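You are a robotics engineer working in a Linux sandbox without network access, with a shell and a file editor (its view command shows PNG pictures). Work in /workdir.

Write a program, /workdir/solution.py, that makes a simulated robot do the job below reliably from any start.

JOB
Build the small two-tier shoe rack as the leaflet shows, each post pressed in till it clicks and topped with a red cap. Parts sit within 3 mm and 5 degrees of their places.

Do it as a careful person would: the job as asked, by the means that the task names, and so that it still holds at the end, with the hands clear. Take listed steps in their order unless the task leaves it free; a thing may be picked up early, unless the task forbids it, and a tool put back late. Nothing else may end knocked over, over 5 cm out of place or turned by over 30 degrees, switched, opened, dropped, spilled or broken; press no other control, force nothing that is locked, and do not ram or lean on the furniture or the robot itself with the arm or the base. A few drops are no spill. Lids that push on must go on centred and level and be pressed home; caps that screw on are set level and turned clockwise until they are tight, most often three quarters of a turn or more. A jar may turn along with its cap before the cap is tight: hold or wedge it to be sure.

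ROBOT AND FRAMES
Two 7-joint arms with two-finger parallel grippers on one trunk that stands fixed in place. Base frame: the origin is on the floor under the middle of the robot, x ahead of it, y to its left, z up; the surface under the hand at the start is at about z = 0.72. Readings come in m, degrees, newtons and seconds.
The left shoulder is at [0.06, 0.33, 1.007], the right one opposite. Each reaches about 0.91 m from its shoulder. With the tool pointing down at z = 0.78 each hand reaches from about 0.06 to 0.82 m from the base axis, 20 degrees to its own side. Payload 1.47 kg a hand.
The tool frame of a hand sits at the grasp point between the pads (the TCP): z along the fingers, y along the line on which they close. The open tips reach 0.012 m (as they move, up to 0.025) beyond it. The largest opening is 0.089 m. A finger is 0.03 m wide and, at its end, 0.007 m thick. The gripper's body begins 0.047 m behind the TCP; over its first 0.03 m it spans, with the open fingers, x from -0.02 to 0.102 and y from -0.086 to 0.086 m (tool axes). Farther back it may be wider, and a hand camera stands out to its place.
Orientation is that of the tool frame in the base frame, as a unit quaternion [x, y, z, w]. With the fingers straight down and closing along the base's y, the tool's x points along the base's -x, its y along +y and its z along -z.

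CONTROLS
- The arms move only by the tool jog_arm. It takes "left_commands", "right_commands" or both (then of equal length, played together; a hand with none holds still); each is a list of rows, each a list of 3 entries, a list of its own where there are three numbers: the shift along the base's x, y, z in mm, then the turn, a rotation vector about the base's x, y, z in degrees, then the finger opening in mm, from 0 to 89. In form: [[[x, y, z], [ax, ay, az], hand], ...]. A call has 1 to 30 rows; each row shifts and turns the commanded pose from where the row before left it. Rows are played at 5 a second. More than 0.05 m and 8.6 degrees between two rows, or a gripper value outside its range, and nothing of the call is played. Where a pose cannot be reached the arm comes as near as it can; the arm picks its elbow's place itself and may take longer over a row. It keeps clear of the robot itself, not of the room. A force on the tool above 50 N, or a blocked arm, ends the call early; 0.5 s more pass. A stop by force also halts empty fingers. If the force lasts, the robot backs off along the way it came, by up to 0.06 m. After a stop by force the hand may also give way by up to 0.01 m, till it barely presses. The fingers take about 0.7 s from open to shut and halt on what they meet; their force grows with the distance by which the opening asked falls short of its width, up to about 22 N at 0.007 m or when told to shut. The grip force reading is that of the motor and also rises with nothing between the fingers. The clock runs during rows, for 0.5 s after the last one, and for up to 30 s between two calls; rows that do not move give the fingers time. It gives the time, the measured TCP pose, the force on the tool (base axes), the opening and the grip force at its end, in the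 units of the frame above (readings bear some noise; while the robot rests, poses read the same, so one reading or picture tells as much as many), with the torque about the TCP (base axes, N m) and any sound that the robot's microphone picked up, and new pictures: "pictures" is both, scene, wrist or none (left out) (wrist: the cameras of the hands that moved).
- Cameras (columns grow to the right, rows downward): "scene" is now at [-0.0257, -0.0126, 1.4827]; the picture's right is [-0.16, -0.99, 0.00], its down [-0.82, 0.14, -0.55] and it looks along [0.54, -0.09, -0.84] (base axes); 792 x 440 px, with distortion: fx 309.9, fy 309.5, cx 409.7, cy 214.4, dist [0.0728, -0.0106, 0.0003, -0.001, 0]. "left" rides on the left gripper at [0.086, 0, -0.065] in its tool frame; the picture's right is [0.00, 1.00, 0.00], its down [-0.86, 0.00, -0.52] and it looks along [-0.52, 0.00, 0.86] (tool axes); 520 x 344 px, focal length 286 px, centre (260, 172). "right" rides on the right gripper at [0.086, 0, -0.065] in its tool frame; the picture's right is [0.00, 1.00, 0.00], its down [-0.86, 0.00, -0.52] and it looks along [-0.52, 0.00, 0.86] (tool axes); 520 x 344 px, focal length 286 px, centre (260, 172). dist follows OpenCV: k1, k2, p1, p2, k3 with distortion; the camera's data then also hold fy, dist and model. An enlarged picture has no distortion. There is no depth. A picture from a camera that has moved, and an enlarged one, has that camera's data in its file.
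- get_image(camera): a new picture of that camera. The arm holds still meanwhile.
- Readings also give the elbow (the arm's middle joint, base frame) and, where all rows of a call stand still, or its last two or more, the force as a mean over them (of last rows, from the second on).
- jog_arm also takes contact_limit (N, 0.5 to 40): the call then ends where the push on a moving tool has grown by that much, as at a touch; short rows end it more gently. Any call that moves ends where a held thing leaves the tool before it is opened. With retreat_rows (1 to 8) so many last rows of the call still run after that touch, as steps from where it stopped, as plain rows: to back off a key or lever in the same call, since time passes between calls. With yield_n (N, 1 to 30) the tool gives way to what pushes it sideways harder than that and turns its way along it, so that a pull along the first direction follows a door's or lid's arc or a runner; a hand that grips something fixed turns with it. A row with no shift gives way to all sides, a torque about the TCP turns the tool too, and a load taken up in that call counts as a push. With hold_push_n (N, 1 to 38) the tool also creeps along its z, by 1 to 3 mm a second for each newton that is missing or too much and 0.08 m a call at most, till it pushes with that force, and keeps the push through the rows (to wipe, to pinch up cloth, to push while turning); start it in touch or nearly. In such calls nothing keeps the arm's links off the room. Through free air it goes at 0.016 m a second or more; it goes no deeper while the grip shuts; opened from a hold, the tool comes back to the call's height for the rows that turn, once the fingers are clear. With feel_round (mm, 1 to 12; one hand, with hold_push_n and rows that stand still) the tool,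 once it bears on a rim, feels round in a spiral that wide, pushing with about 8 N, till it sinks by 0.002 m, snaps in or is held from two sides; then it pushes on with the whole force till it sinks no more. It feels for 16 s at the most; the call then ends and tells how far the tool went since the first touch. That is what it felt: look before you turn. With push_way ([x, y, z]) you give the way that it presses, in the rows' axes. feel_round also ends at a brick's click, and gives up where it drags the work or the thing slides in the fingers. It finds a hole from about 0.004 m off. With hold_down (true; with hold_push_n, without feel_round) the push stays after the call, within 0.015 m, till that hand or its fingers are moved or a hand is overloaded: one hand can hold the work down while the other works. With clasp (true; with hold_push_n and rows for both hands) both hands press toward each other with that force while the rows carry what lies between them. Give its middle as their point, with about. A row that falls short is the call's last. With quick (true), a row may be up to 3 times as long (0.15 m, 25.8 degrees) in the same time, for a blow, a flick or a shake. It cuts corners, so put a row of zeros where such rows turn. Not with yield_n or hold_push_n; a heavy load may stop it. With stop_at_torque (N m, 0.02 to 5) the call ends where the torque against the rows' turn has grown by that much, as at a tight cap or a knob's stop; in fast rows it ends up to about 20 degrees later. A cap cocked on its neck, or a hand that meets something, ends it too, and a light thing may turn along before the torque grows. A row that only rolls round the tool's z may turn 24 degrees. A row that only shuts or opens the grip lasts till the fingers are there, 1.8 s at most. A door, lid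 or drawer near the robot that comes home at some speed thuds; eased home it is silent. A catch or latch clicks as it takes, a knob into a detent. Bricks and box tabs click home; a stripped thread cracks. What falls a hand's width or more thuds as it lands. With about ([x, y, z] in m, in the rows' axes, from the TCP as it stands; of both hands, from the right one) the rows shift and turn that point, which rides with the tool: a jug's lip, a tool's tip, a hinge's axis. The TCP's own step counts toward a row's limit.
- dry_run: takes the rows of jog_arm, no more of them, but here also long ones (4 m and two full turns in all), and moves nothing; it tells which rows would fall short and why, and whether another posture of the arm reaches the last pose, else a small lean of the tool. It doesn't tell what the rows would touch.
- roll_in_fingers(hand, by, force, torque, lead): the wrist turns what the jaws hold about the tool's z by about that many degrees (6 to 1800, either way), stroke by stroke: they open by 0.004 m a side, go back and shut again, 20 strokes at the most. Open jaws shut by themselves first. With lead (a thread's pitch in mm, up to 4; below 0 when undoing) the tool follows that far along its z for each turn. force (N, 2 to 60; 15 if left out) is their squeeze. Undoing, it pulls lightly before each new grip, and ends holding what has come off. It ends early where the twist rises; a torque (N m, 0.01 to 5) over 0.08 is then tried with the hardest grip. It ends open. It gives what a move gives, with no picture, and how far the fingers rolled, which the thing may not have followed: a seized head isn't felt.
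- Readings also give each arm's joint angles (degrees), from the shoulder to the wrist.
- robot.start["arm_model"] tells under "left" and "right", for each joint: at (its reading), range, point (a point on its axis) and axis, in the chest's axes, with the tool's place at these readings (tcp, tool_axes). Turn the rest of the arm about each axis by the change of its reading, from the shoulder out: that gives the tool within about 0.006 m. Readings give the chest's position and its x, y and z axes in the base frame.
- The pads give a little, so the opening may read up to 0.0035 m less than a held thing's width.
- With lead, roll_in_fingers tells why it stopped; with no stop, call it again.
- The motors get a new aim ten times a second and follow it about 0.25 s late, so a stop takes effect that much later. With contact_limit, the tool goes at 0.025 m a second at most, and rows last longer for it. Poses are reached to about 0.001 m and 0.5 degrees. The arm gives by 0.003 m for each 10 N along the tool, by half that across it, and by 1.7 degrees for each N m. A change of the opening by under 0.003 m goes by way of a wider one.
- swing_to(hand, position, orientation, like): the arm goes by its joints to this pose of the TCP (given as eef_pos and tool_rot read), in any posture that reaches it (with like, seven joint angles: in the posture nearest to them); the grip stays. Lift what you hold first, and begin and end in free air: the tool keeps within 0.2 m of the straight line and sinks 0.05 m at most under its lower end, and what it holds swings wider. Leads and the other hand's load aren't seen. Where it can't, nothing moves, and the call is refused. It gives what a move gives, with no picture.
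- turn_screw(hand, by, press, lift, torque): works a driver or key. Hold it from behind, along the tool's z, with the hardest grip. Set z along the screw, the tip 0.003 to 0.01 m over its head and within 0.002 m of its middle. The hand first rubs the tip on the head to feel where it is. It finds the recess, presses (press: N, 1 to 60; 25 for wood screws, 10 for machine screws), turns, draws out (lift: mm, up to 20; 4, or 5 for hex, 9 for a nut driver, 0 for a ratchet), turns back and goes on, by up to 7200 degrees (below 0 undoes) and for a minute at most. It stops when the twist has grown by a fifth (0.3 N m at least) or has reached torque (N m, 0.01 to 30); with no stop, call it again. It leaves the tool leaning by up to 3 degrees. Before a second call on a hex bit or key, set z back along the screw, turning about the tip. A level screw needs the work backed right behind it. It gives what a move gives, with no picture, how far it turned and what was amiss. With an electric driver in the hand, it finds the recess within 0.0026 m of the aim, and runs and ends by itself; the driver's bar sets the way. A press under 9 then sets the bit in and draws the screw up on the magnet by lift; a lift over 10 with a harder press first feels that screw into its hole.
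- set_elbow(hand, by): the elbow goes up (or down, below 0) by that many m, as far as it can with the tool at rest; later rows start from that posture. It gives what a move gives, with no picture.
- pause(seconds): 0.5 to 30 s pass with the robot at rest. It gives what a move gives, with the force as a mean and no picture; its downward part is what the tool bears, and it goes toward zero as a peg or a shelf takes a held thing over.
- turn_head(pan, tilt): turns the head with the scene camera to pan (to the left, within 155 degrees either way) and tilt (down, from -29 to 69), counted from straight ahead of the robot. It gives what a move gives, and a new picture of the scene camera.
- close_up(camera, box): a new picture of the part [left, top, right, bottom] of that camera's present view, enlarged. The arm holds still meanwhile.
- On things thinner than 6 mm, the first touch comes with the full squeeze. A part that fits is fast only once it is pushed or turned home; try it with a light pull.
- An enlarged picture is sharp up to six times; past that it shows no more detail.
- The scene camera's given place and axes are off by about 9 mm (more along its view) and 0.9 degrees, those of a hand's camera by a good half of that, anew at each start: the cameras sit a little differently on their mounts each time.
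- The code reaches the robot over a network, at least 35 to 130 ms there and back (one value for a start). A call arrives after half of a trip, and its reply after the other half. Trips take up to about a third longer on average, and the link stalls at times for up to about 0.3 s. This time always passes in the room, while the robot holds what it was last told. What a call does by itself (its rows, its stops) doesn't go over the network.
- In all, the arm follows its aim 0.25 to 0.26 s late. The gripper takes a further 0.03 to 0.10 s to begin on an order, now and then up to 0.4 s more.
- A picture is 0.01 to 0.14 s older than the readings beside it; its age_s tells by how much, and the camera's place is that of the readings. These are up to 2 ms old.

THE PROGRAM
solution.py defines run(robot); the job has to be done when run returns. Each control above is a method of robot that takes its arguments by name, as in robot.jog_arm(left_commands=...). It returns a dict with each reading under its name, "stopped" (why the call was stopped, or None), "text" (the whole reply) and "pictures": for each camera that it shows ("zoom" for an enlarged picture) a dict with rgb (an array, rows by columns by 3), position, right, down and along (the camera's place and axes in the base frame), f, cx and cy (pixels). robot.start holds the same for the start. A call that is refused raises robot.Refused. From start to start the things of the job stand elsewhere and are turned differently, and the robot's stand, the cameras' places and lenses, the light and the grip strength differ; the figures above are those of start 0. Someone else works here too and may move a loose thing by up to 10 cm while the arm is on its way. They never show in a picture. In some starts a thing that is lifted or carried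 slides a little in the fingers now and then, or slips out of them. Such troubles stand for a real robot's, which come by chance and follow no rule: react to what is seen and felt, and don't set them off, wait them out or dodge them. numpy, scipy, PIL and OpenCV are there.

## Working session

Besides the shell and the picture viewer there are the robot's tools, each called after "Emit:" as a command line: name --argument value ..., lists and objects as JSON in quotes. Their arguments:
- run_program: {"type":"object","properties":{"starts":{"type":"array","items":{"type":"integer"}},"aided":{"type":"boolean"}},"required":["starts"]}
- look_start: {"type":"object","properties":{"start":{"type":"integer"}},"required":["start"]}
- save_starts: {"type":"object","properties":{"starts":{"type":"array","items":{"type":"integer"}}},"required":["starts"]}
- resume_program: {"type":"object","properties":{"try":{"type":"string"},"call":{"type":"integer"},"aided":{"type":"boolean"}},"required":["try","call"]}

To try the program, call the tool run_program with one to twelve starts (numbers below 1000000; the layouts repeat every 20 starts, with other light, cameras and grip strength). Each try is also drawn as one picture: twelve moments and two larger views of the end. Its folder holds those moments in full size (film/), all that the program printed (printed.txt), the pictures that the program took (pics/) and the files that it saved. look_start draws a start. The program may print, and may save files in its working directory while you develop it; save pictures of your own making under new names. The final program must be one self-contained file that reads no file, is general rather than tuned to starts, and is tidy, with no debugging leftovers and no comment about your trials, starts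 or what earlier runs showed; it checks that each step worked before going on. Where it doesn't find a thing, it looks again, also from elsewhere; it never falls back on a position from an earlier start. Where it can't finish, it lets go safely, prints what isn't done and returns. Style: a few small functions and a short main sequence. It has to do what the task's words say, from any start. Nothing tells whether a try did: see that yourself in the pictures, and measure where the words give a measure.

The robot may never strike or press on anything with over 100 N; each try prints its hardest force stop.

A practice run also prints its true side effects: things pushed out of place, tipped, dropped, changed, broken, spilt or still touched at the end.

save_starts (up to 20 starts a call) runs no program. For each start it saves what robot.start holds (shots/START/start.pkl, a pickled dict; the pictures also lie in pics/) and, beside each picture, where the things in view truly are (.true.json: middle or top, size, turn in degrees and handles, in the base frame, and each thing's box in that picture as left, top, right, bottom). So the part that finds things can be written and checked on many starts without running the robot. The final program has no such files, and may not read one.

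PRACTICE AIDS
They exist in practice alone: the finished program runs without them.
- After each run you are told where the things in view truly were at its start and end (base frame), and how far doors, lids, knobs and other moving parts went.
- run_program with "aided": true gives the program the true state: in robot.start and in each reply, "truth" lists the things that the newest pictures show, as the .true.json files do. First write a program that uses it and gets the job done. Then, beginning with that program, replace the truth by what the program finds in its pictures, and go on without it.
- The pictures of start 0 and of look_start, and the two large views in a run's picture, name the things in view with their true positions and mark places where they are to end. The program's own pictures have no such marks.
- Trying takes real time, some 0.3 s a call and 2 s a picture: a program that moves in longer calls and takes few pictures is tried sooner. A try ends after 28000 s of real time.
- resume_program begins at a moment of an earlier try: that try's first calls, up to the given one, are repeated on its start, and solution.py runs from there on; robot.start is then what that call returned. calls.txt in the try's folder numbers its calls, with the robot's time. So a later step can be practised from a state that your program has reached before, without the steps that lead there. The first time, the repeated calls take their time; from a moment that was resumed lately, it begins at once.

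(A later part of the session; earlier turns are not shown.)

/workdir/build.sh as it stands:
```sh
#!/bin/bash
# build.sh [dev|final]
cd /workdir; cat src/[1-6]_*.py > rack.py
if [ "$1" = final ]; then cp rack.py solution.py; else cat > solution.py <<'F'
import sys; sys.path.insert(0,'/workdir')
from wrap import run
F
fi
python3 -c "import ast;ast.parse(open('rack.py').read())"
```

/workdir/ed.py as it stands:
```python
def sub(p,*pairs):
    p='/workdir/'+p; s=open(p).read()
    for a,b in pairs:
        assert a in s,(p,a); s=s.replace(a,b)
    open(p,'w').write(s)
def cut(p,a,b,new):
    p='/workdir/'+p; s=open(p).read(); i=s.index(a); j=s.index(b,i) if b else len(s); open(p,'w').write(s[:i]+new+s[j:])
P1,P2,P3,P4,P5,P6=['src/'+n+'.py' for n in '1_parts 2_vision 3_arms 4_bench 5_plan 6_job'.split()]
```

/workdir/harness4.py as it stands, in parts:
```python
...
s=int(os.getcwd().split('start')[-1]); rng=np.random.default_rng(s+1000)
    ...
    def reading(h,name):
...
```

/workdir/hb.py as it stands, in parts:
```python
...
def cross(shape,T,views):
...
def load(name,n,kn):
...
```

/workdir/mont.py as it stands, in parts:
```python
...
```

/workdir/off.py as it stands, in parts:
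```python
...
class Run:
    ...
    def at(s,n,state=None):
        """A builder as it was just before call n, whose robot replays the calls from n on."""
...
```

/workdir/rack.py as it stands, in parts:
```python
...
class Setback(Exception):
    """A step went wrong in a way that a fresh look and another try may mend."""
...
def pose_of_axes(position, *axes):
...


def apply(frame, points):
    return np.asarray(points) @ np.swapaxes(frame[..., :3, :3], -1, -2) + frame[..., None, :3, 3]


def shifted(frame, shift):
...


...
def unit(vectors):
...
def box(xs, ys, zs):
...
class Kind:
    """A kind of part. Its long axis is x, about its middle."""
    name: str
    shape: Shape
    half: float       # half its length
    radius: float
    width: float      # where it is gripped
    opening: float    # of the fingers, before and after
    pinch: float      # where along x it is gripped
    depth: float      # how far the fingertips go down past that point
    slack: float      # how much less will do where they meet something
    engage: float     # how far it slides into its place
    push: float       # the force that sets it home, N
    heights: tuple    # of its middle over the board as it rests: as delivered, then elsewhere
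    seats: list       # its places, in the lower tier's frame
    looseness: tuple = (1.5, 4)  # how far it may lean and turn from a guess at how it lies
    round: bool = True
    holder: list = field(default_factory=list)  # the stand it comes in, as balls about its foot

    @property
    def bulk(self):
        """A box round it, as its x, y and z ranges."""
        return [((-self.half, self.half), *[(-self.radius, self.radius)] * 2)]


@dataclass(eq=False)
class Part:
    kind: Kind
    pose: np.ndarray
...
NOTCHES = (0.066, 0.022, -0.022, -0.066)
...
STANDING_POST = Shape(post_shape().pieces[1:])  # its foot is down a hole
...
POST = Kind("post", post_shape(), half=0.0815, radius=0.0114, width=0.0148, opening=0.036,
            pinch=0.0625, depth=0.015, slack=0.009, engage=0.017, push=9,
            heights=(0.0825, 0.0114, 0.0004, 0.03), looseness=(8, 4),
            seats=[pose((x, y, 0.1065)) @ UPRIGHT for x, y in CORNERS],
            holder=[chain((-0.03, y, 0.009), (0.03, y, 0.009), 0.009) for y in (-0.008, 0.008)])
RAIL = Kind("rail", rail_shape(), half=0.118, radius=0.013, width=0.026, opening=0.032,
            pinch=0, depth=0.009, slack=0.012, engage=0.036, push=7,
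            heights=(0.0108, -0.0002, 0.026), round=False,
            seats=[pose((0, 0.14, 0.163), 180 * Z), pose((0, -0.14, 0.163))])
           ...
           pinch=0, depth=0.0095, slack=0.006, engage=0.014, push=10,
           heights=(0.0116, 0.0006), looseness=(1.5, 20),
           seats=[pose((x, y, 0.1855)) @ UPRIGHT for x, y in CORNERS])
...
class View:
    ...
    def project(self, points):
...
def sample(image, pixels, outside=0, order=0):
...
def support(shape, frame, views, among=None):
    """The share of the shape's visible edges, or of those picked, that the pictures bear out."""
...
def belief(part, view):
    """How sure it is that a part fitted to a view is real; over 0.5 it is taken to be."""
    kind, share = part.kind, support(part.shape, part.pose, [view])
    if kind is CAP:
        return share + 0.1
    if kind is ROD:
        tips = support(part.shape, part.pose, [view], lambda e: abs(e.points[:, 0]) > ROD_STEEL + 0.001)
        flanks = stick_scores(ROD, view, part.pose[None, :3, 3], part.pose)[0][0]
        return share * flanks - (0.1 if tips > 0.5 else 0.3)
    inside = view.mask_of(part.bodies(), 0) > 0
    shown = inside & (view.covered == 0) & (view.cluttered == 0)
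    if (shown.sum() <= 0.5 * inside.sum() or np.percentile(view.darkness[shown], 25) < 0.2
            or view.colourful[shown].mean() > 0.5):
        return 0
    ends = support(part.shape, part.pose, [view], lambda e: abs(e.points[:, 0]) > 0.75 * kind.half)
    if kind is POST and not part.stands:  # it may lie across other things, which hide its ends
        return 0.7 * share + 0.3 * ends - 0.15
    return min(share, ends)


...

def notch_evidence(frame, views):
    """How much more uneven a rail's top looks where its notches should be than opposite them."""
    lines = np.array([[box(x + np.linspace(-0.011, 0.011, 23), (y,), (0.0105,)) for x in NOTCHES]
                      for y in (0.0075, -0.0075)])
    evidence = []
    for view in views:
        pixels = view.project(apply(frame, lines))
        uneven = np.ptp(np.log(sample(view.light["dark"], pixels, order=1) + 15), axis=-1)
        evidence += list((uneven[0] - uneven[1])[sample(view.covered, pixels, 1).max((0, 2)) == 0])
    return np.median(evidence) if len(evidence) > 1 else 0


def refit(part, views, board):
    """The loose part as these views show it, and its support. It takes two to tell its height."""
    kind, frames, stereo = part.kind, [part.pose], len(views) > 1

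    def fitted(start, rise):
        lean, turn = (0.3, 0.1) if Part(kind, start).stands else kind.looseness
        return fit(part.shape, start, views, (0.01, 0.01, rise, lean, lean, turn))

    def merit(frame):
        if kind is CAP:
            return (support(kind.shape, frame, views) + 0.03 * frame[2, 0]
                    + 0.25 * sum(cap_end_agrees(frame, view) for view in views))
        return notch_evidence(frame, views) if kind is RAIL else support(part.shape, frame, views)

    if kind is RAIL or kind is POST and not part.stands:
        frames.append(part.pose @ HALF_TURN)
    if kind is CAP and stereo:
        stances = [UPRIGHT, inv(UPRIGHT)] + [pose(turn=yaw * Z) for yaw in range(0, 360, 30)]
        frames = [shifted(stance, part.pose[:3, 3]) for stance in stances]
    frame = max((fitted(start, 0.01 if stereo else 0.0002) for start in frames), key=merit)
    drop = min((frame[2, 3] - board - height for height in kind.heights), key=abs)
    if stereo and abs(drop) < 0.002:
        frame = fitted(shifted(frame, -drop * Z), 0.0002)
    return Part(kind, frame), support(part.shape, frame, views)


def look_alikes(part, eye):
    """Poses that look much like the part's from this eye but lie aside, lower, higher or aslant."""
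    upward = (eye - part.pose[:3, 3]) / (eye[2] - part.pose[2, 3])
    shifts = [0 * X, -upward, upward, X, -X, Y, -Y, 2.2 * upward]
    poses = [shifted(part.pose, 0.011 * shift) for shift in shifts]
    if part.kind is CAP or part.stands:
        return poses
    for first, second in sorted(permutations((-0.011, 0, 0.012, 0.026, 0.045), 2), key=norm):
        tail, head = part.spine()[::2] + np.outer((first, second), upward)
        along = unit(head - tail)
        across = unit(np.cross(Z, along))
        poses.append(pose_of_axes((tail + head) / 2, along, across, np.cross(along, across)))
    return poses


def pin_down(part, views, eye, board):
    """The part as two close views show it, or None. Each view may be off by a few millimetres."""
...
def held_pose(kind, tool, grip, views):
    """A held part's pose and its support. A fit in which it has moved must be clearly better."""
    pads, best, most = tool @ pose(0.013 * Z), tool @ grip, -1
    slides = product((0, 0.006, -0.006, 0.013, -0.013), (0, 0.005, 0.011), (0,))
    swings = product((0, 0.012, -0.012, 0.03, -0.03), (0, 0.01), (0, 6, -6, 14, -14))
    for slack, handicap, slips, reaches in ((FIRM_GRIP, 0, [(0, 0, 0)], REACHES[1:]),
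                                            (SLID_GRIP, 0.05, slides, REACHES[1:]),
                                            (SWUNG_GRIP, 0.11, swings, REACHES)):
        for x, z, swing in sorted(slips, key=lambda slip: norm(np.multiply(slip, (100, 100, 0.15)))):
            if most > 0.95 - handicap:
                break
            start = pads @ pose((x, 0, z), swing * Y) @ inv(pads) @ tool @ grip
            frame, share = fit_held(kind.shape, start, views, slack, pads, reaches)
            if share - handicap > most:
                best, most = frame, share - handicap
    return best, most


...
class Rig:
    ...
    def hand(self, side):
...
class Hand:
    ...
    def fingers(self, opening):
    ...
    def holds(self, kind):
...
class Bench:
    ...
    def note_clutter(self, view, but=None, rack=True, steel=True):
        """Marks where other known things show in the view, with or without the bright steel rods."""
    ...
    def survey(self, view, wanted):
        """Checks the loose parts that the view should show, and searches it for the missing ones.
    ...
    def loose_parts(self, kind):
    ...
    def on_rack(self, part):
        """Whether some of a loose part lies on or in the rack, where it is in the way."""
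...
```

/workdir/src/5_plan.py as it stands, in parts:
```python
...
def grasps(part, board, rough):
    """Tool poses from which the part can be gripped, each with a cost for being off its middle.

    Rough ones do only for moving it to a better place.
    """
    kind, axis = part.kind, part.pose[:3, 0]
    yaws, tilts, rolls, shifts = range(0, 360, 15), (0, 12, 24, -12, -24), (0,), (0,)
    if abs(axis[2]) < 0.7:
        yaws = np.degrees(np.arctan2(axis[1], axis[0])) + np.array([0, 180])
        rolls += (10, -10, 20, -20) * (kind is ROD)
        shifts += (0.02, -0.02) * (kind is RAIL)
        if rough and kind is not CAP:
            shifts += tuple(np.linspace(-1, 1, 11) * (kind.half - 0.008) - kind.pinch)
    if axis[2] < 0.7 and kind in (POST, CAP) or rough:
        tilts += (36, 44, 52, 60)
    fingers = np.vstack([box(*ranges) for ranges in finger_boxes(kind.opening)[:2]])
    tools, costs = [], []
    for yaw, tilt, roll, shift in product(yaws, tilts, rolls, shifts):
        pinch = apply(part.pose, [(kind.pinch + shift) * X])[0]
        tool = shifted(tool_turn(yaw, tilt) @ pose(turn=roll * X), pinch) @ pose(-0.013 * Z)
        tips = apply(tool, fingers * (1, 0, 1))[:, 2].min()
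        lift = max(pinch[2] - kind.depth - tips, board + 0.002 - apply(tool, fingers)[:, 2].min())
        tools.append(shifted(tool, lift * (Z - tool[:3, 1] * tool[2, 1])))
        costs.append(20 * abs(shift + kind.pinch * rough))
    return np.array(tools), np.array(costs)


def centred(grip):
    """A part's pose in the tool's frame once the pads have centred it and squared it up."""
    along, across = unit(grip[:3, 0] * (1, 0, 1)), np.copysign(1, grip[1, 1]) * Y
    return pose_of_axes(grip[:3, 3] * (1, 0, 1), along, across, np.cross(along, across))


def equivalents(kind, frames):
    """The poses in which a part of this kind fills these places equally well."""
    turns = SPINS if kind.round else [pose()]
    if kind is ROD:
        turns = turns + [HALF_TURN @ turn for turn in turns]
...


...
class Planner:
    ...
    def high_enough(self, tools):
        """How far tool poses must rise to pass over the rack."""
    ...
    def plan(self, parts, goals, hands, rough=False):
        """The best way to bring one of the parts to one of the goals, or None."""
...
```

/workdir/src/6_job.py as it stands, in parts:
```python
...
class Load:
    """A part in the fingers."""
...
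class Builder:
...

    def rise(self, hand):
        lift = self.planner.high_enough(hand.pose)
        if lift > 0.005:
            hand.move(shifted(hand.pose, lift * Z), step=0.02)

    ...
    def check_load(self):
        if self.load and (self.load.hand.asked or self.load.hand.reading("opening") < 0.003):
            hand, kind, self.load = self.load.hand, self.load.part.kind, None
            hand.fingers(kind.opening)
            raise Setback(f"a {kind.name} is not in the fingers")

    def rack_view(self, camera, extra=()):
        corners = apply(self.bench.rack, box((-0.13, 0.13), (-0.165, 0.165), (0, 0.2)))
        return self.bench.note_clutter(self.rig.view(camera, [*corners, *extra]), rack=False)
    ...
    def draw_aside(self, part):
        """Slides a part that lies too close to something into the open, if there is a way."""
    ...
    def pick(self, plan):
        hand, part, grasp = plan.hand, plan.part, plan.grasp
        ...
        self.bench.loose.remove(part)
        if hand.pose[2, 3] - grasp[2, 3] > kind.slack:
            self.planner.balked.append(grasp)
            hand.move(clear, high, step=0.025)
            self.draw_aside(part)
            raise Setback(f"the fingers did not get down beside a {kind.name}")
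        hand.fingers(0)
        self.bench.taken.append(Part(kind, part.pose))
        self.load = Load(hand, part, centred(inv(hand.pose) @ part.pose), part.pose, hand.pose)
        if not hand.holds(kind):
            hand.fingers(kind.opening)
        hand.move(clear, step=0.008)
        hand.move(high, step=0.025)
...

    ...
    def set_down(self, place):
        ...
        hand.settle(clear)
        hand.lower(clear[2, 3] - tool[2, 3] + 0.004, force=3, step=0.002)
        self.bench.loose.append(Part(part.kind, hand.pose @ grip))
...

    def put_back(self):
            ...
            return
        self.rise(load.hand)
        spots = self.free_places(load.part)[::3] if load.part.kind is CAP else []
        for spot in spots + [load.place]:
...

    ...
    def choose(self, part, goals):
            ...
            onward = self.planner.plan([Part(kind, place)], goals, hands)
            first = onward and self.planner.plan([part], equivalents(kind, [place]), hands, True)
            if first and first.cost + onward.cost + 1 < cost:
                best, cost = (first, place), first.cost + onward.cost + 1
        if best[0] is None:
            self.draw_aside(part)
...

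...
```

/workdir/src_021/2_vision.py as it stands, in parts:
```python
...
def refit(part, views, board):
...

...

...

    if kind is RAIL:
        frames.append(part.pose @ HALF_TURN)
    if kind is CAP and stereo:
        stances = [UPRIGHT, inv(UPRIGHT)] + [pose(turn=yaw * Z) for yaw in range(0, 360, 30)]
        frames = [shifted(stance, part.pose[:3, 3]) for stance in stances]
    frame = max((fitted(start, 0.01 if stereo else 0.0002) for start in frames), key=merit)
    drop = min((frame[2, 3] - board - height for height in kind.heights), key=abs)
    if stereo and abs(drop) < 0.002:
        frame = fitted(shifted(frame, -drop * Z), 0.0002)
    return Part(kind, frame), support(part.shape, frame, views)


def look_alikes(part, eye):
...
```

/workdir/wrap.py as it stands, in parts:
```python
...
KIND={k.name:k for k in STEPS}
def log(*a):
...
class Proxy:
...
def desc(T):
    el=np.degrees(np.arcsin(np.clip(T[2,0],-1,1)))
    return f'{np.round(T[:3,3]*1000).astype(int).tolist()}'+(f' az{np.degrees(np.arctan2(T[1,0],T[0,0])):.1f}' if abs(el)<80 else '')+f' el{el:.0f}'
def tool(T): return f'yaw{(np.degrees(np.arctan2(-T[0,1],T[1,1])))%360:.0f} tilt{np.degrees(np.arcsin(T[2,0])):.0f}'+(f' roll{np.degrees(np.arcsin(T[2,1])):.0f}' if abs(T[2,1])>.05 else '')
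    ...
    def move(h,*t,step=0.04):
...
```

View /workdir/m.jpg

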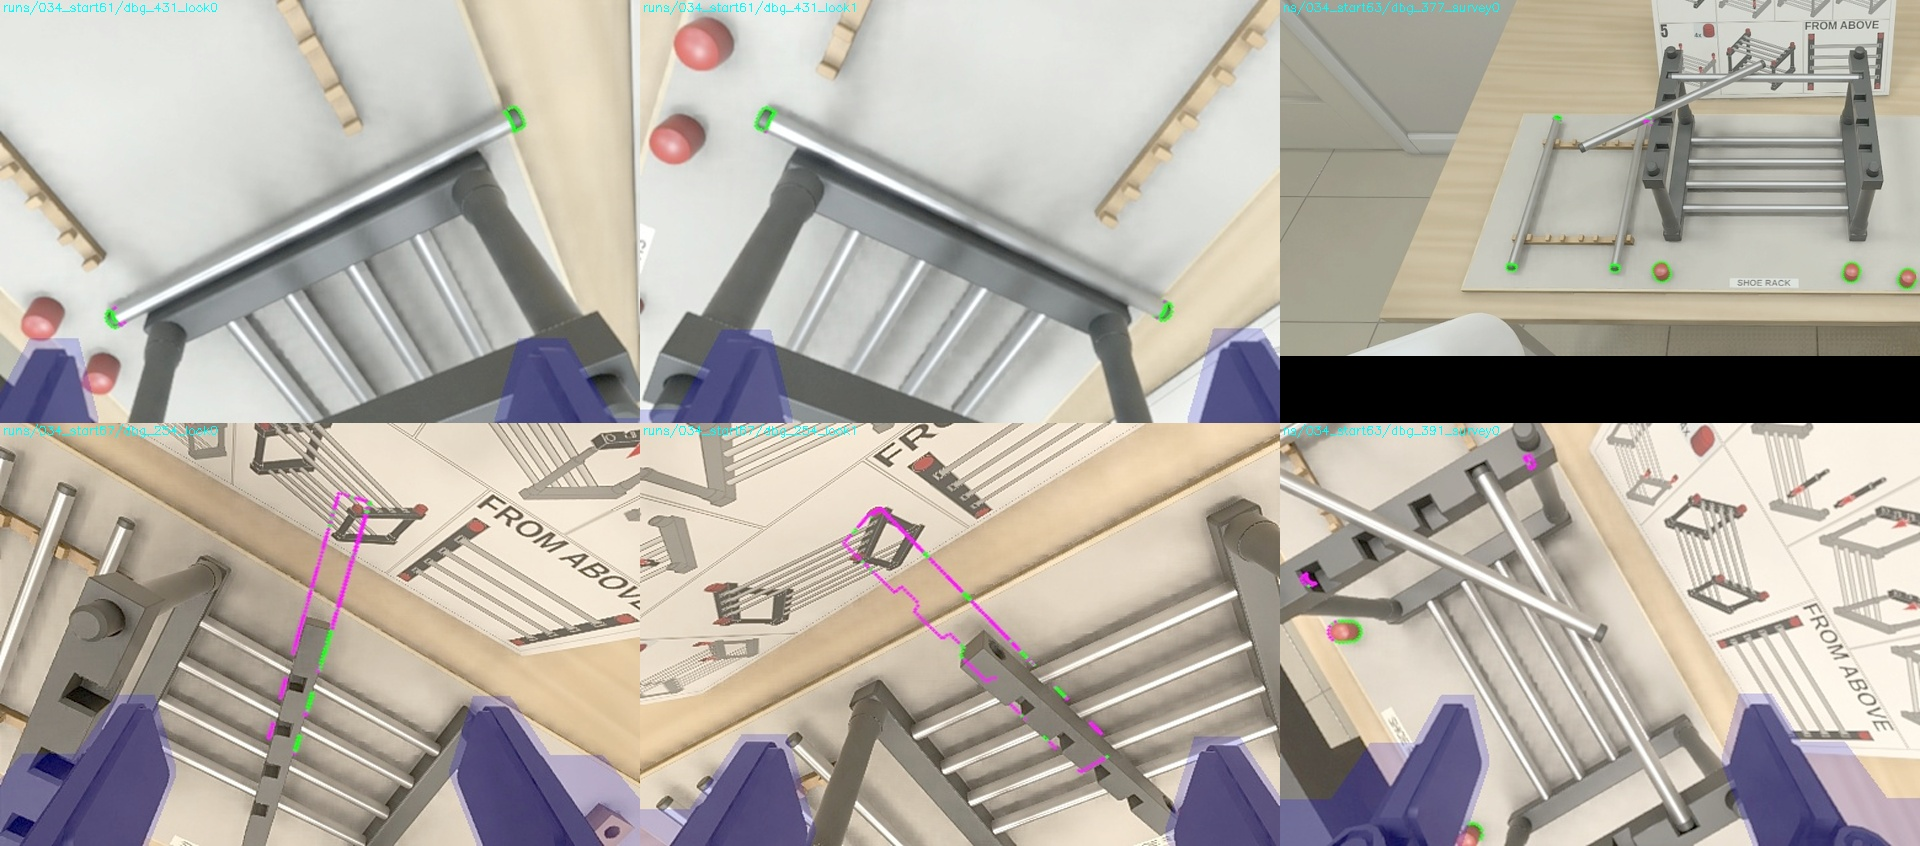

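```bash
cd /workdir && rm -rf src_034 && cp -r src src_034 && cat > e.py <<'E'
from ed import *
sub(P1,
('''    @property
    def shape(self):
        return STANDING_POST''','''    @property
    def roll(self):
        """How far a rail is rolled from upright, in quarter turns from -1 to 2."""
        quarters = round(np.arctan2(self.pose[2, 1], self.pose[2, 2]) / (np.pi / 2))
        return 0 if self.kind.round else (quarters + 1) % 4 - 1

    @property
    def shape(self):
        return STANDING_POST'''),
('''def apply(frame, points):''','''def lying_pose(position, along):
    """The pose with x along this line and y level."""
    across = unit(np.cross(Z, along))
    return pose_of_axes(position, along, across, np.cross(along, across))


def apply(frame, points):'''),
('radius=0.013, width=0.026, opening=0.032','radius=0.013, width=0.021, opening=0.032'),
('''    width: float      # where it is gripped''','''    width: float      # where it is gripped, at the least'''),
('heights=(0.0108, -0.0002, 0.026)','heights=(0.0108, -0.0002, 0.022, 0.0315)'),
('heights=(0.0116, 0.0006)','heights=(0.0116, 0.0006, 0.185)'),
)
cut(P2,'def notch_evidence','def refit','''def notch_evidence(frame, views):
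    """How much more uneven a rail's face looks where its notches should be than beside them."""
    evidence = []
    for view in views:
        _, side, top = unit(view.pose[:3, 3] - frame[:3, 3]) @ frame[:3, :3]
        tracks = [(0.0075, 0.0105), (-0.0075, 0.0105)] if top > 0.6 * side else [
            (0.0131, 0.006), (0.0131, -0.007)]
        pixels = view.project(apply(frame, [[box(x + np.linspace(-0.011, 0.011, 23), (y,), (z,))
                                             for x in NOTCHES] for y, z in tracks]))
        uneven = np.ptp(np.log(sample(view.light["dark"], pixels, order=1) + 15), axis=-1)
        shown = (sample(view.covered, pixels, 1).max((0, 2)) == 0) & (max(top, side) > 0.25)
        evidence += list((uneven[0] - uneven[1])[shown])
    return np.median(evidence) if len(evidence) > 1 else 0


''')
sub(P2,
('''        return notch_evidence(frame, views) if kind is RAIL else support(part.shape, frame, views)

    if kind is RAIL or kind is POST and not part.stands:
        frames.append(part.pose @ HALF_TURN)
''','''        if kind is RAIL:
            return (support(kind.shape, frame, views) + 0.25 * min(notch_evidence(frame, views), 0.6)
                    - 0.05 * bool(Part(kind, frame).roll))
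        return support(part.shape, frame, views)

    if kind is POST and not part.stands:
        frames.append(part.pose @ HALF_TURN)
    if kind is RAIL:
        level = shifted(lying_pose(part.pose[:3, 3], part.pose[:3, 0]), -0.0026 * (part.roll % 2) * Z)
        frames = [shifted(level @ turn @ pose(turn=90 * roll * X), 0.0026 * (roll % 2) * Z)
                  for turn in (pose(), HALF_TURN) for roll in range(4)]
'''),
('''        along = unit(head - tail)
        across = unit(np.cross(Z, along))
        poses.append(pose_of_axes((tail + head) / 2, along, across, np.cross(along, across)))
''','''        poses.append(lying_pose((tail + head) / 2, unit(head - tail)))
'''),
('slides = product((0, 0.006, -0.006, 0.013, -0.013), (0, 0.005, 0.011), (0,))','slides = product((0, 0.006, -0.006, 0.013, -0.013), (0, 0.005, 0.011, 0.017), (0,))'),
)
sub(P5,
('''        lift = max(pinch[2] - kind.depth - tips,''','''        lift = max(pinch[2] - depth - tips,'''),
('''    tools, costs = [], []
''','''    depth = -0.002 if part.roll else kind.depth  # a tipped rail is held by its upper half
    tools, costs = [], []
'''),
('''    along, across = unit(grip[:3, 0] * (1, 0, 1)), np.copysign(1, grip[1, 1]) * Y
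''','''    along = unit(grip[:3, 0] * (1, 0, 1))
    across = max(Y, -Y, np.cross(along, Y), np.cross(Y, along), key=lambda way: way @ grip[:3, 1])
'''),
('''def equivalents(kind, frames):''','''def righting(part, place):
    """The pose at this place from which a tipped rail topples a quarter turn towards upright."""
    if not part.roll:
        return place
    return shifted(place @ pose(turn={-1: -42, 1: 42, 2: 123}[part.roll] * X), 0.015 * Z)


def equivalents(kind, frames):'''),
)
sub(P6,
('''        lift = self.planner.high_enough(hand.pose)
        if lift > 0.005:
''','''        lift = self.planner.high_enough(hand.pose) + margin
        if lift > 0.005:
'''),
('def rise(self, hand):','def rise(self, hand, margin=0):'),
('        self.rise(load.hand)\n','        self.rise(load.hand, margin=0.025)\n'),
('''        if hand.pose[2, 3] - grasp[2, 3] > kind.slack:
            self.planner.balked.append(grasp)
            hand.move(clear, high, step=0.025)
            self.draw_aside(part)
            raise Setback(f"the fingers did not get down beside a {kind.name}")
        hand.fingers(0)
        self.bench.taken.append(Part(kind, part.pose))
        self.load = Load(hand, part, centred(inv(hand.pose) @ part.pose), part.pose, hand.pose)
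        if not hand.holds(kind):
            hand.fingers(kind.opening)
''','''        if hand.pose[2, 3] - grasp[2, 3] <= kind.slack:
            hand.fingers(0)
        if hand.asked or not hand.holds(kind):
            self.planner.balked.append(grasp)
            hand.fingers(kind.opening)
            hand.move(clear, high, step=0.025)
            self.draw_aside(part)
            raise Setback(f"the fingers got no hold on a {kind.name}")
        self.bench.taken.append(Part(kind, part.pose))
        self.load = Load(hand, part, centred(inv(hand.pose) @ part.pose), part.pose, hand.pose)
'''),
('''        if self.load and (self.load.hand.asked or self.load.hand.reading("opening") < 0.003):''','''        if self.load and self.load.hand.reading("opening") < 0.003:'''),
('''            raise Setback(f"a {kind.name} is not in the fingers")''','''            raise Setback(f"a {kind.name} has slipped out")'''),
('''        hand.fingers(kind.opening)
        hand.move(shifted(hand.pose, (clear[2, 3] - hand.pose[2, 3]) * Z), high, step=0.02)
''','''        hand.fingers(kind.opening)
        if abs(hand.pose[2, 1]) > 0.6:  # the part leans on the lower finger
            hand.move(hand.pose @ pose(-0.018 * Z), step=0.003)
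        hand.move(shifted(hand.pose, (clear[2, 3] - hand.pose[2, 3]) * Z), high, step=0.02)
'''),
('tool[2, 3] + 0.004, force=3, step=0.002)','tool[2, 3] + 0.016, force=3, step=0.002)'),
('''            first = onward and self.planner.plan([part], equivalents(kind, [place]), hands, True)
            if first and first.cost + onward.cost + 1 < cost:
                best, cost = (first, place), first.cost + onward.cost + 1
''','''            stop = righting(part, place)
            first = onward and self.planner.plan([part], equivalents(kind, [stop]), hands, True)
            if first and first.cost + onward.cost + 1 < cost:
                best, cost = (first, stop), first.cost + onward.cost + 1
'''),
)
sub('wrap.py',("+f' el{el:.0f}'","+f' el{el:.0f}'+(f' r{np.degrees(np.arctan2(T[2,1],T[2,2])):.0f}' if abs(el)<45 and T[2,2]<.9 else '')"))
E
python3 e.py && ./build.sh dev && awk 'length>104' src/*.py; cat > t32.py <<'E'
from off import *
import sys
# rail examines: replay
def ex(name,n):
    R=Run(name); zs=[i for i in range(n-8,n+1) if R.C[i][0]=='close_up' and R.C[i][1]['camera']!='scene'][-2:]
    b=R.at(zs[0]); 
    views=[R.view(i) for i in zs]
    part=min(b.bench.loose_parts(RAIL),key=lambda p:norm(views[0].project(p.pose[:3,3])-views[0].size/2))
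    for v in views: b.bench.note_clutter(v,but=part)
    t=time.time(); s=pin_down(part,views,b.rig.pictures['scene']['position'],b.bench.board)
    print(name,n,desc(part.pose),'->',s and (desc(s.pose),round(support(s.shape,s.pose,views),2),round(notch_evidence(s.pose,views),2)),round(time.time()-t,1),flush=True)
import glob
for name in sys.argv[1:]:
    L=open(f'runs/{name}/log.txt').read().split('\n')
    for l in L:
        if 'PICK rail' in l or 'SETBACK a rail shows' in l or 'SETBACK a rail is not where' in l: ex(name,int(l.split()[0]))
E
nproc; (python3 t32.py 034_start66 > /tmp/a1 2>&1 & python3 t32.py 034_start67 > /tmp/a2 2>&1 & python3 t32.py 031_start106 031_start107 031_start108 031_start109 031_start110 031_start111 > /tmp/a3 2>&1 & python3 t32.py 031_start112 031_start113 031_start114 031_start115 031_start116 031_start117 > /tmp/a4 2>&1; wait); cat /tmp/a[1-4]
```

```text
2
034_start66 210 [461, -240, 742] az180.0 el0 -> ('[460, -240, 741] az-179.9 el-0', 0.98, 1.41) 0.6
034_start66 228 [538, -470, 742] az174.0 el0 -> ('[537, -470, 742] az174.2 el-0', 0.89, 1.48) 0.5
034_start66 294 [492, 27, 757] az0.7 el0 -> ('[488, 24, 765] az-179.1 el0 r90', 0.86, 0.63) 0.5
034_start66 316 [501, 29, 751] az0.5 el7 -> ('[488, 27, 765] az-179.5 el-0 r89', 0.81, 0.92) 1.3
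034_start66 340 [492, 31, 757] az0.6 el-0 -> ('[488, 29, 764] az-179.3 el0 r88', 0.91, 0.58) 0.5
034_start66 362 [500, 33, 751] az0.5 el7 -> ('[489, 31, 770] az0.6 el2 r-90', 0.82, 0) 7.4
034_start66 371 [500, 33, 751] az0.5 el7 -> ('[488, 31, 765] az-179.5 el-0 r-89', 0.78, 0.07) 9.3
034_start66 392 [500, 34, 751] az0.7 el7 -> ('[488, 32, 765] az-179.2 el-0 r91', 0.94, 1.38) 0.9
034_start66 415 [500, 36, 751] az1.1 el7 -> ('[488, 34, 766] az-178.9 el-0 r89', 0.89, 1.12) 0.8
034_start66 423 [592, 38, 731] az1.1 el0 -> None 5.4
034_start66 433 [596, 38, 731] az1.1 el0 -> None 5.4
034_start66 443 [568, 38, 731] az1.2 el0 -> None 5.4
034_start66 453 [505, 37, 731] az1.2 el-0 -> ('[487, 34, 765] az-178.8 el-0 r90', 0.93, 0.72) 1.6
034_start67 181 [410, -140, 742] az179.7 el0 -> ('[410, -140, 742] az179.8 el-0', 0.89, 1.41) 0.6
034_start67 212 [468, -227, 742] az-1.8 el-0 -> ('[469, -226, 742] az-1.7 el0', 0.85, 1.51) 0.6
034_start67 245 [179, -300, 742] az-89.8 el0 -> ('[173, -303, 728] az-90.5 el-1 r-91', 0.71, -0.0) 13.3
034_start67 254 [526, 108, 751] az14.1 el-7 -> None 6.9
034_start67 264 [179, -270, 742] az-89.3 el2 -> ('[144, -270, 675] az-89.8 el1', 0.81, 0.01) 0.4
034_start67 272 [526, 108, 751] az14.1 el-7 -> None 6.2
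034_start67 282 [180, -271, 742] az-89.8 el0 -> ('[175, -270, 731] az89.5 el0 r88', 0.81, -0.0) 0.2
034_start67 290 [486, 98, 757] az14.5 el0 -> None 5.1
034_start67 300 [178, -336, 742] az89.6 el-0 -> ('[181, -336, 742] az-89.9 el1 r82', 0.68, -0.01) 6.0
034_start67 311 [181, -224, 741] az-90.3 el-0 -> ('[175, -208, 731] az89.7 el0 r89', 0.79, 0.01) 6.5
034_start67 321 [179, -291, 741] az-90.0 el0 -> ('[176, -283, 733] az90.2 el-1 r86', 0.8, 0.03) 6.0
034_start67 331 [181, -351, 742] az89.3 el1 -> ('[175, -343, 730] az-90.1 el0', 0.8, 0.01) 1.3
034_start67 342 [181, -223, 741] az-90.6 el-1 -> ('[173, -225, 727] az-90.3 el-0', 0.84, 0.01) 0.2
034_start67 352 [181, -383, 742] az89.7 el0 -> ('[174, -392, 730] az90.5 el-1 r87', 0.75, -0.02) 6.2
034_start67 360 [486, 98, 757] az14.5 el0 -> None 4.7
031_start106 177 [461, -240, 742] az-179.9 el0 -> ('[461, -240, 742] az-179.8 el-0', 0.95, 1.32) 0.6
031_start106 210 [538, -471, 742] az174.2 el0 -> ('[538, -471, 741] az174.3 el-0', 0.78, 1.37) 13.1
031_start107 179 [411, -140, 742] az-179.8 el0 -> ('[410, -141, 742] az-179.8 el-0', 0.92, 1.41) 0.6
031_start107 215 [470, -227, 742] az-1.2 el-0 -> ('[469, -227, 742] az-1.2 el0', 0.9, 1.49) 0.6
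031_start108 182 [410, -140, 741] az179.9 el0 -> ('[410, -140, 741] az180.0 el-0', 0.86, 1.33) 0.3
031_start108 217 [409, -205, 741] az-0.1 el-0 -> ('[410, -205, 741] az-0.0 el-0', 0.92, 1.46) 0.4
031_start109 182 [733, -279, 741] az-2.8 el-0 -> ('[733, -279, 741] az-2.7 el-0', 0.9, 0.87) 0.4
031_start109 207 [581, -189, 742] az0.2 el0 -> ('[580, -189, 741] az0.3 el-0', 0.96, 0.89) 0.3
031_start109 241 [736, -227, 741] az1.9 el-0 -> ('[736, -228, 741] az2.0 el-0', 0.94, 1.01) 0.6
031_start110 178 [410, -190, 742] az179.9 el0 -> ('[410, -190, 742] az-179.9 el0', 0.96, 1.55) 0.5
031_start110 194 [353, -254, 742] az169.6 el0 -> ('[353, -254, 742] az169.6 el-0', 0.92, 1.14) 0.4
031_start110 230 [368, -158, 742] az179.9 el0 -> ('[368, -158, 742] az180.0 el-0', 0.88, 0.72) 0.4
031_start110 255 [349, -177, 742] az178.0 el0 -> ('[349, -177, 742] az178.0 el0', 0.95, 1.5) 0.5
031_start111 178 [475, -240, 741] az179.1 el0 -> ('[474, -241, 741] az179.1 el-0', 0.93, 1.45) 0.5
031_start111 214 [411, -189, 741] az-179.6 el0 -> ('[411, -189, 741] az-179.5 el0', 0.97, 0.95) 0.4
031_start112 177 [410, -189, 741] az-179.7 el0 -> ('[410, -189, 741] az-179.6 el0', 0.94, 1.43) 0.6
031_start112 211 [411, -254, 741] az0.3 el-0 -> ('[410, -254, 741] az0.3 el-0', 0.85, 1.29) 0.6
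031_start112 227 [434, -197, 741] az0.7 el-0 -> ('[433, -198, 741] az0.7 el0', 0.93, 1.45) 0.6
031_start113 181 [543, -395, 741] az-166.6 el0 -> ('[543, -395, 741] az-166.3 el-0', 0.93, 1.42) 0.6
031_start113 214 [610, -190, 741] az180.0 el0 -> ('[610, -190, 741] az-180.0 el0', 0.93, 1.56) 0.6
031_start114 180 [510, -191, 742] az-179.5 el0 -> ('[510, -190, 742] az-179.4 el-0', 0.97, 1.56) 0.6
031_start114 213 [630, -247, 742] az5.6 el-0 -> ('[630, -248, 741] az5.6 el-1', 0.9, 1.42) 0.6
031_start115 178 [460, -91, 741] az179.7 el0 -> ('[460, -91, 742] az179.8 el-0', 0.84, 1.43) 0.6
031_start115 195 [460, -156, 741] az-0.2 el-0 -> ('[461, -155, 741] az-0.1 el-0', 0.97, 1.01) 0.7
031_start115 228 [393, -62, 741] az180.0 el0 -> ('[394, -61, 741] az-179.8 el0', 0.94, 0.78) 0.6
031_start115 257 [373, -82, 742] az-179.1 el0 -> ('[375, -81, 741] az-179.0 el0', 0.98, 0.89) 0.6
031_start116 177 [511, -140, 741] az180.0 el0 -> ('[510, -139, 741] az-180.0 el0', 0.94, 1.23) 0.6
031_start116 212 [511, -205, 741] az-0.0 el-0 -> ('[510, -204, 741] az0.0 el0', 0.87, 1.37) 0.5
031_start117 182 [510, -189, 741] az-179.7 el0 -> ('[510, -189, 741] az-179.7 el-0', 0.95, 1.53) 0.6
031_start117 214 [633, -257, 741] az-6.8 el-0 -> ('[633, -258, 741] az-6.7 el0', 0.94, 1.41) 0.5
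```

```bash
cd /workdir && cat > t33.py <<'E'
from off import *
import sys
def sv(name,n,kind,drop=True):
    R=Run(name); b=R.at(n); v=R.view(n,b)
    b.bench.loose=[p for p in b.bench.loose if p.kind is not kind or not drop or abs(p.pose[2,3]-b.bench.board-kind.heights[0])<.003 and p.pose[0,3]>.25 and not b.bench.on_rack(p)]
    t=time.time(); b.bench.survey(v,kind); print('   ',name,n,[desc(p.pose) for p in b.bench.loose_parts(kind)],round(time.time()-t,1),flush=True)
name,kind=sys.argv[1],KIND[sys.argv[2]]
for n in sys.argv[3:]: sv(name,int(n),kind)
E
grep survey runs/034_start67/log.txt | sed -n 5,16p | cut -c1-60;  (python3 t33.py 034_start67 rail 204 205 208 249 250 > /tmp/a1 2>&1 & python3 t33.py 034_start66 rail 287 288 311 418 427 438 > /tmp/a2 2>&1; wait); grep -v survey /tmp/a1 /tmp/a2
```

```text
205  322 survey scene missing [0, 1, 0, 0]
206  322 survey scene missing [0, 1, 0, 0]
208  337 survey right +rail[179,-300]-90 missing [0, 0, 0, 0
249  397 survey scene missing [0, 1, 0, 0]
250  397 survey scene +rail[526,108]14 missing [0, 0, 0, 0]
257  423 survey scene missing [0, 1, 0, 0]
258  423 survey scene missing [0, 1, 0, 0]
260  438 survey right +rail[179,-270]-89 missing [0, 0, 0, 0
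267  446 survey scene +rail[526,108]14 missing [0, 0, 0, 0]
268  446 survey scene missing [0, 0, 0, 0]
275  468 survey scene missing [0, 1, 0, 0]
276  468 survey scene missing [0, 1, 0, 0]
/tmp/a1:Traceback (most recent call last):
/tmp/a1:  File "/workdir/t33.py", line 8, in <module>
/tmp/a1:    for n in sys.argv[3:]: sv(name,int(n),kind)
/tmp/a1:                           ~~^^^^^^^^^^^^^^^^^^
/tmp/a1:  File "/workdir/t33.py", line 4, in sv
/tmp/a1:    R=Run(name); b=R.at(n); v=R.view(n,b)
/tmp/a1:                              ~~~~~~^^^^^
/tmp/a1:  File "/workdir/off.py", line 27, in view
/tmp/a1:    b=b or s.at(n); b.rig.robot.k=n; return b.rig.view(s.C[n][1]['camera'],[(0.5,0,.7),(.4,.1,.7)])
/tmp/a1:                                                       ~~~~~~~~~^^^^^^^^^^
/tmp/a1:KeyError: 'camera'
/tmp/a2:Traceback (most recent call last):
/tmp/a2:  File "/workdir/t33.py", line 8, in <module>
/tmp/a2:    for n in sys.argv[3:]: sv(name,int(n),kind)
/tmp/a2:                           ~~^^^^^^^^^^^^^^^^^^
/tmp/a2:  File "/workdir/t33.py", line 4, in sv
/tmp/a2:    R=Run(name); b=R.at(n); v=R.view(n,b)
/tmp/a2:                              ~~~~~~^^^^^
/tmp/a2:  File "/workdir/off.py", line 27, in view
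/tmp/a2:    b=b or s.at(n); b.rig.robot.k=n; return b.rig.view(s.C[n][1]['camera'],[(0.5,0,.7),(.4,.1,.7)])
/tmp/a2:                                                       ~~~~~~~~~^^^^^^^^^^
/tmp/a2:KeyError: 'camera'
```

```bash
cd /workdir && (python3 t33.py 034_start67 rail 205 206 208 249 250 > /tmp/a1 2>&1 & python3 t33.py 034_start66 rail 288 311 418 427 438 > /tmp/a2 2>&1; wait); grep -v survey /tmp/a1 /tmp/a2; python3 mont.py m.jpg 2 800 0.7 runs/034_start67/dbg_205_survey0.jpg runs/034_start67/dbg_250_survey0.jpg runs/034_start67/dbg_208_survey0.jpg runs/034_start66/dbg_427_survey0.jpg
```

```text
/tmp/a1:    034_start67 205 ['[468, -227, 742] az-1.8 el-0', '[449, 86, 754] az-166.0 el8 r-92'] 11.0
/tmp/a1:    034_start67 206 ['[468, -227, 742] az-1.8 el-0', '[490, 98, 765] az-165.5 el0 r-91'] 11.3
/tmp/a1:    034_start67 208 ['[468, -227, 742] az-1.8 el-0', '[180, -272, 745] az90.4 el-2 r90'] 0.6
/tmp/a1:    034_start67 249 ['[495, 99, 755] az-165.4 el-1 r-92'] 9.8
/tmp/a1:    034_start67 250 ['[432, 83, 755] az-165.4 el-1 r88'] 11.3
/tmp/a2:    034_start66 288 ['[375, -249, 742] az-179.7 el0', '[494, 25, 755] az0.7 el0 r-92'] 10.4
/tmp/a2:    034_start66 311 ['[375, -249, 742] az-179.7 el0', '[495, 27, 755] az0.6 el1 r-93'] 10.4
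/tmp/a2:    034_start66 418 ['[375, -249, 742] az-179.7 el0', '[512, 35, 753] az1.2 el-7 r-93'] 9.0
/tmp/a2:    034_start66 427 ['[375, -249, 742] az-179.7 el0', '[511, 35, 753] az-178.7 el7 r-87'] 10.3
/tmp/a2:    034_start66 438 ['[375, -249, 742] az-179.7 el0', '[511, 35, 753] az-178.7 el7 r-87'] 10.4
```

View /workdir/m.jpg

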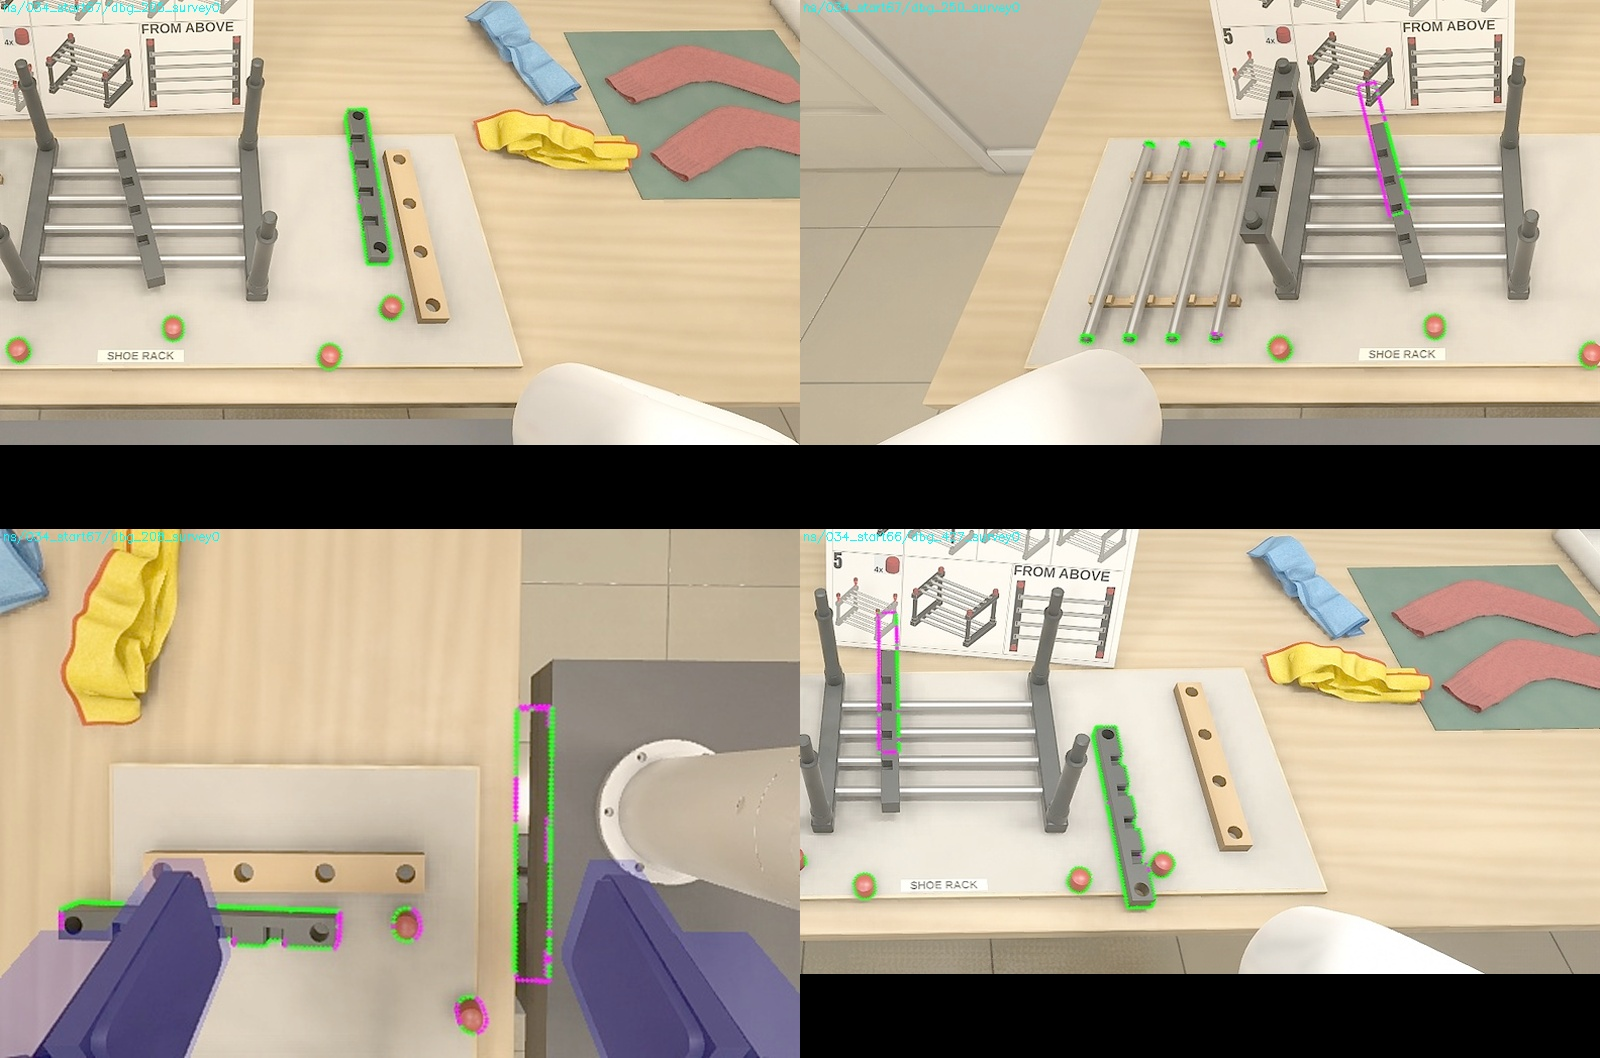

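```bash
cd /workdir && cat > e.py <<'E'
from ed import *
sub(P2,
('''    return min(share, ends)
''','''    if kind is RAIL:  # without its very ends, it may lie elsewhere along the same line
        faces = [support(part.shape, part.pose, [view], lambda e: e.points[:, 0] * s > kind.half - 0.001)
                 for s in (-1, 1)]
        return min(share, ends) + 0.2 * sum(faces) - 0.25
    return min(share, ends)
'''))
E
python3 e.py && ./build.sh dev; cat >> t33.py <<'E'
E
sed -i "s/\[desc(p.pose) for p in b.bench.loose_parts(kind)\]/[(desc(p.pose),round(belief(p,b.bench.note_clutter(v,but=p)),2)) for p in b.bench.loose_parts(kind)]/" t33.py
(python3 t33.py 034_start67 rail 205 206 208 249 250 257 258 260 > /tmp/a1 2>&1 & python3 t33.py 034_start66 rail 288 311 418 427 438 > /tmp/a2 2>&1; wait); grep -v survey /tmp/a1 /tmp/a2
cat > t34.py <<'E'
from off import *
import sys,io
for name in sys.argv[1:]:
    R=Run(name); n=[int(l.split()[0]) for l in open(f'runs/{name}/log.txt') if 'survey scene' in l][0]
    b=R.at(n); v=R.view(n,b); t=time.time(); b.bench.survey(v,POST)
    print('   ',name,[(desc(p.pose),round(belief(p,b.bench.note_clutter(v,but=p)),2)) for p in b.bench.loose_parts(RAIL)],round(time.time()-t,1),flush=True)
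E
(python3 t34.py $(cd runs; ls -d 031_*) > /tmp/a1 2>&1 & python3 t34.py $(cd runs; ls -d 027_*|head -0; ls -d 034_start6[0-5] 025_start9[028]) > /tmp/a2 2>&1; wait); grep -hv survey /tmp/a1 /tmp/a2
```

```text
/tmp/a1:    034_start67 205 [('[468, -227, 742] az-1.8 el-0', 1.13), ('[429, 82, 765] az-165.5 el0 r89', 0.95)] 11.5
/tmp/a1:    034_start67 206 [('[468, -227, 742] az-1.8 el-0', 0), ('[429, 82, 765] az-165.5 el0 r89', 0.95)] 11.6
/tmp/a1:    034_start67 208 [('[468, -227, 742] az-1.8 el-0', 0.61), ('[180, -272, 745] az90.4 el-2 r90', 0.65)] 0.6
/tmp/a1:    034_start67 249 [('[434, 83, 753] az-165.3 el-2 r88', 0.94)] 11.4
/tmp/a1:    034_start67 250 [('[432, 83, 755] az-165.4 el-1 r88', 0.95)] 12.0
/tmp/a1:    034_start67 257 [('[434, 83, 753] az-165.3 el-2 r88', 0.94)] 11.8
/tmp/a1:    034_start67 258 [('[432, 83, 755] az-165.4 el-1 r88', 0.95)] 12.3
/tmp/a1:    034_start67 260 [('[180, -270, 744] az90.3 el-1 r90', 0.75)] 0.7
/tmp/a2:    034_start66 288 [('[375, -249, 742] az-179.7 el0', 1.12), ('[494, 25, 755] az0.7 el0 r-92', 1.12)] 10.4
/tmp/a2:    034_start66 311 [('[375, -249, 742] az-179.7 el0', 1.12), ('[495, 27, 755] az0.6 el1 r-93', 1.13)] 11.2
/tmp/a2:    034_start66 418 [('[375, -249, 742] az-179.7 el0', 1.13), ('[489, 34, 765] az-178.9 el-0 r92', 1.09)] 10.8
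/tmp/a2:    034_start66 427 [('[375, -249, 742] az-179.7 el0', 1.13), ('[489, 34, 765] az-178.9 el-0 r92', 1.06)] 10.9
/tmp/a2:    034_start66 438 [('[375, -249, 742] az-179.7 el0', 1.12), ('[489, 34, 765] az-178.9 el-0 r92', 1.06)] 11.0
    031_start106 [('[461, -241, 742] az-179.9 el0', 1.13), ('[539, -471, 742] az174.1 el0', 1.11)] 8.6
    031_start107 [('[470, -227, 742] az-1.2 el-0', 1.13), ('[411, -140, 742] az-179.9 el0', 1.06)] 11.4
    031_start108 [('[410, -205, 741] az-0.1 el-0', 1.13), ('[410, -140, 741] az179.9 el0', 1.05)] 11.9
    031_start109 [('[733, -279, 741] az-2.8 el-0', 1.1), ('[736, -227, 741] az1.9 el-0', 1.09)] 13.5
    031_start110 [('[353, -254, 742] az169.6 el0', 1.12), ('[410, -190, 742] az180.0 el0', 1.11)] 6.9
    031_start111 [('[412, -190, 741] az-179.5 el0', 1.12), ('[477, -241, 741] az179.1 el0', 1.12)] 11.4
    031_start112 [('[411, -255, 742] az0.2 el-0', 1.14), ('[411, -190, 742] az-179.8 el0', 1.11)] 10.4
    031_start113 [('[543, -395, 741] az-166.6 el0', 1.15), ('[610, -190, 741] az180.0 el0', 1.11)] 14.3
    031_start114 [('[631, -246, 742] az5.6 el-0', 1.14), ('[512, -190, 742] az-179.5 el0', 1.12)] 7.7
    031_start115 [('[460, -91, 741] az179.7 el0', 1.03), ('[459, -156, 741] az-0.3 el-0', 1.03)] 4.8
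    031_start116 [('[510, -204, 741] az0.0 el-0', 1.13), ('[510, -139, 741] az-180.0 el0', 1.06)] 5.0
    031_start117 [('[511, -189, 741] az-179.8 el0', 1.12), ('[634, -258, 741] az-6.8 el-0', 1.08)] 5.2
    025_start90 [('[354, -253, 741] az169.7 el0', 1.12), ('[411, -189, 741] az-180.0 el0', 1.11)] 8.0
    025_start92 [('[410, -255, 741] az-0.2 el-0', 1.13), ('[410, -190, 741] az179.8 el0', 1.11)] 9.6
    025_start98 [('[512, -190, 741] az-179.5 el0', 1.13), ('[665, -277, 741] az-173.9 el3', 0.92)] 14.6
    034_start60 [('[516, -332, 741] az2.3 el-0', 0.95), ('[378, -469, 741] az-5.0 el-0', 0.75)] 12.5
    034_start61 [('[460, -155, 742] az-0.2 el-0', 1.04), ('[386, -91, 742] az-9.5 el1', 0.79)] 4.7
    034_start62 [('[478, -297, 741] az-0.1 el-0', 1.14)] 13.3
    034_start63 [('[401, -404, 742] az-5.9 el-0', 1.14), ('[460, -255, 742] az-0.0 el-0', 1.13)] 9.3
    034_start64 [('[461, -205, 742] az-0.0 el-0', 1.11), ('[378, -340, 742] az-6.0 el-0', 0.86)] 10.2
    034_start65 [('[509, -190, 742] az179.8 el0', 1.12), ('[667, -254, 744] az169.2 el4 r83', 0.82)] 9.7
```

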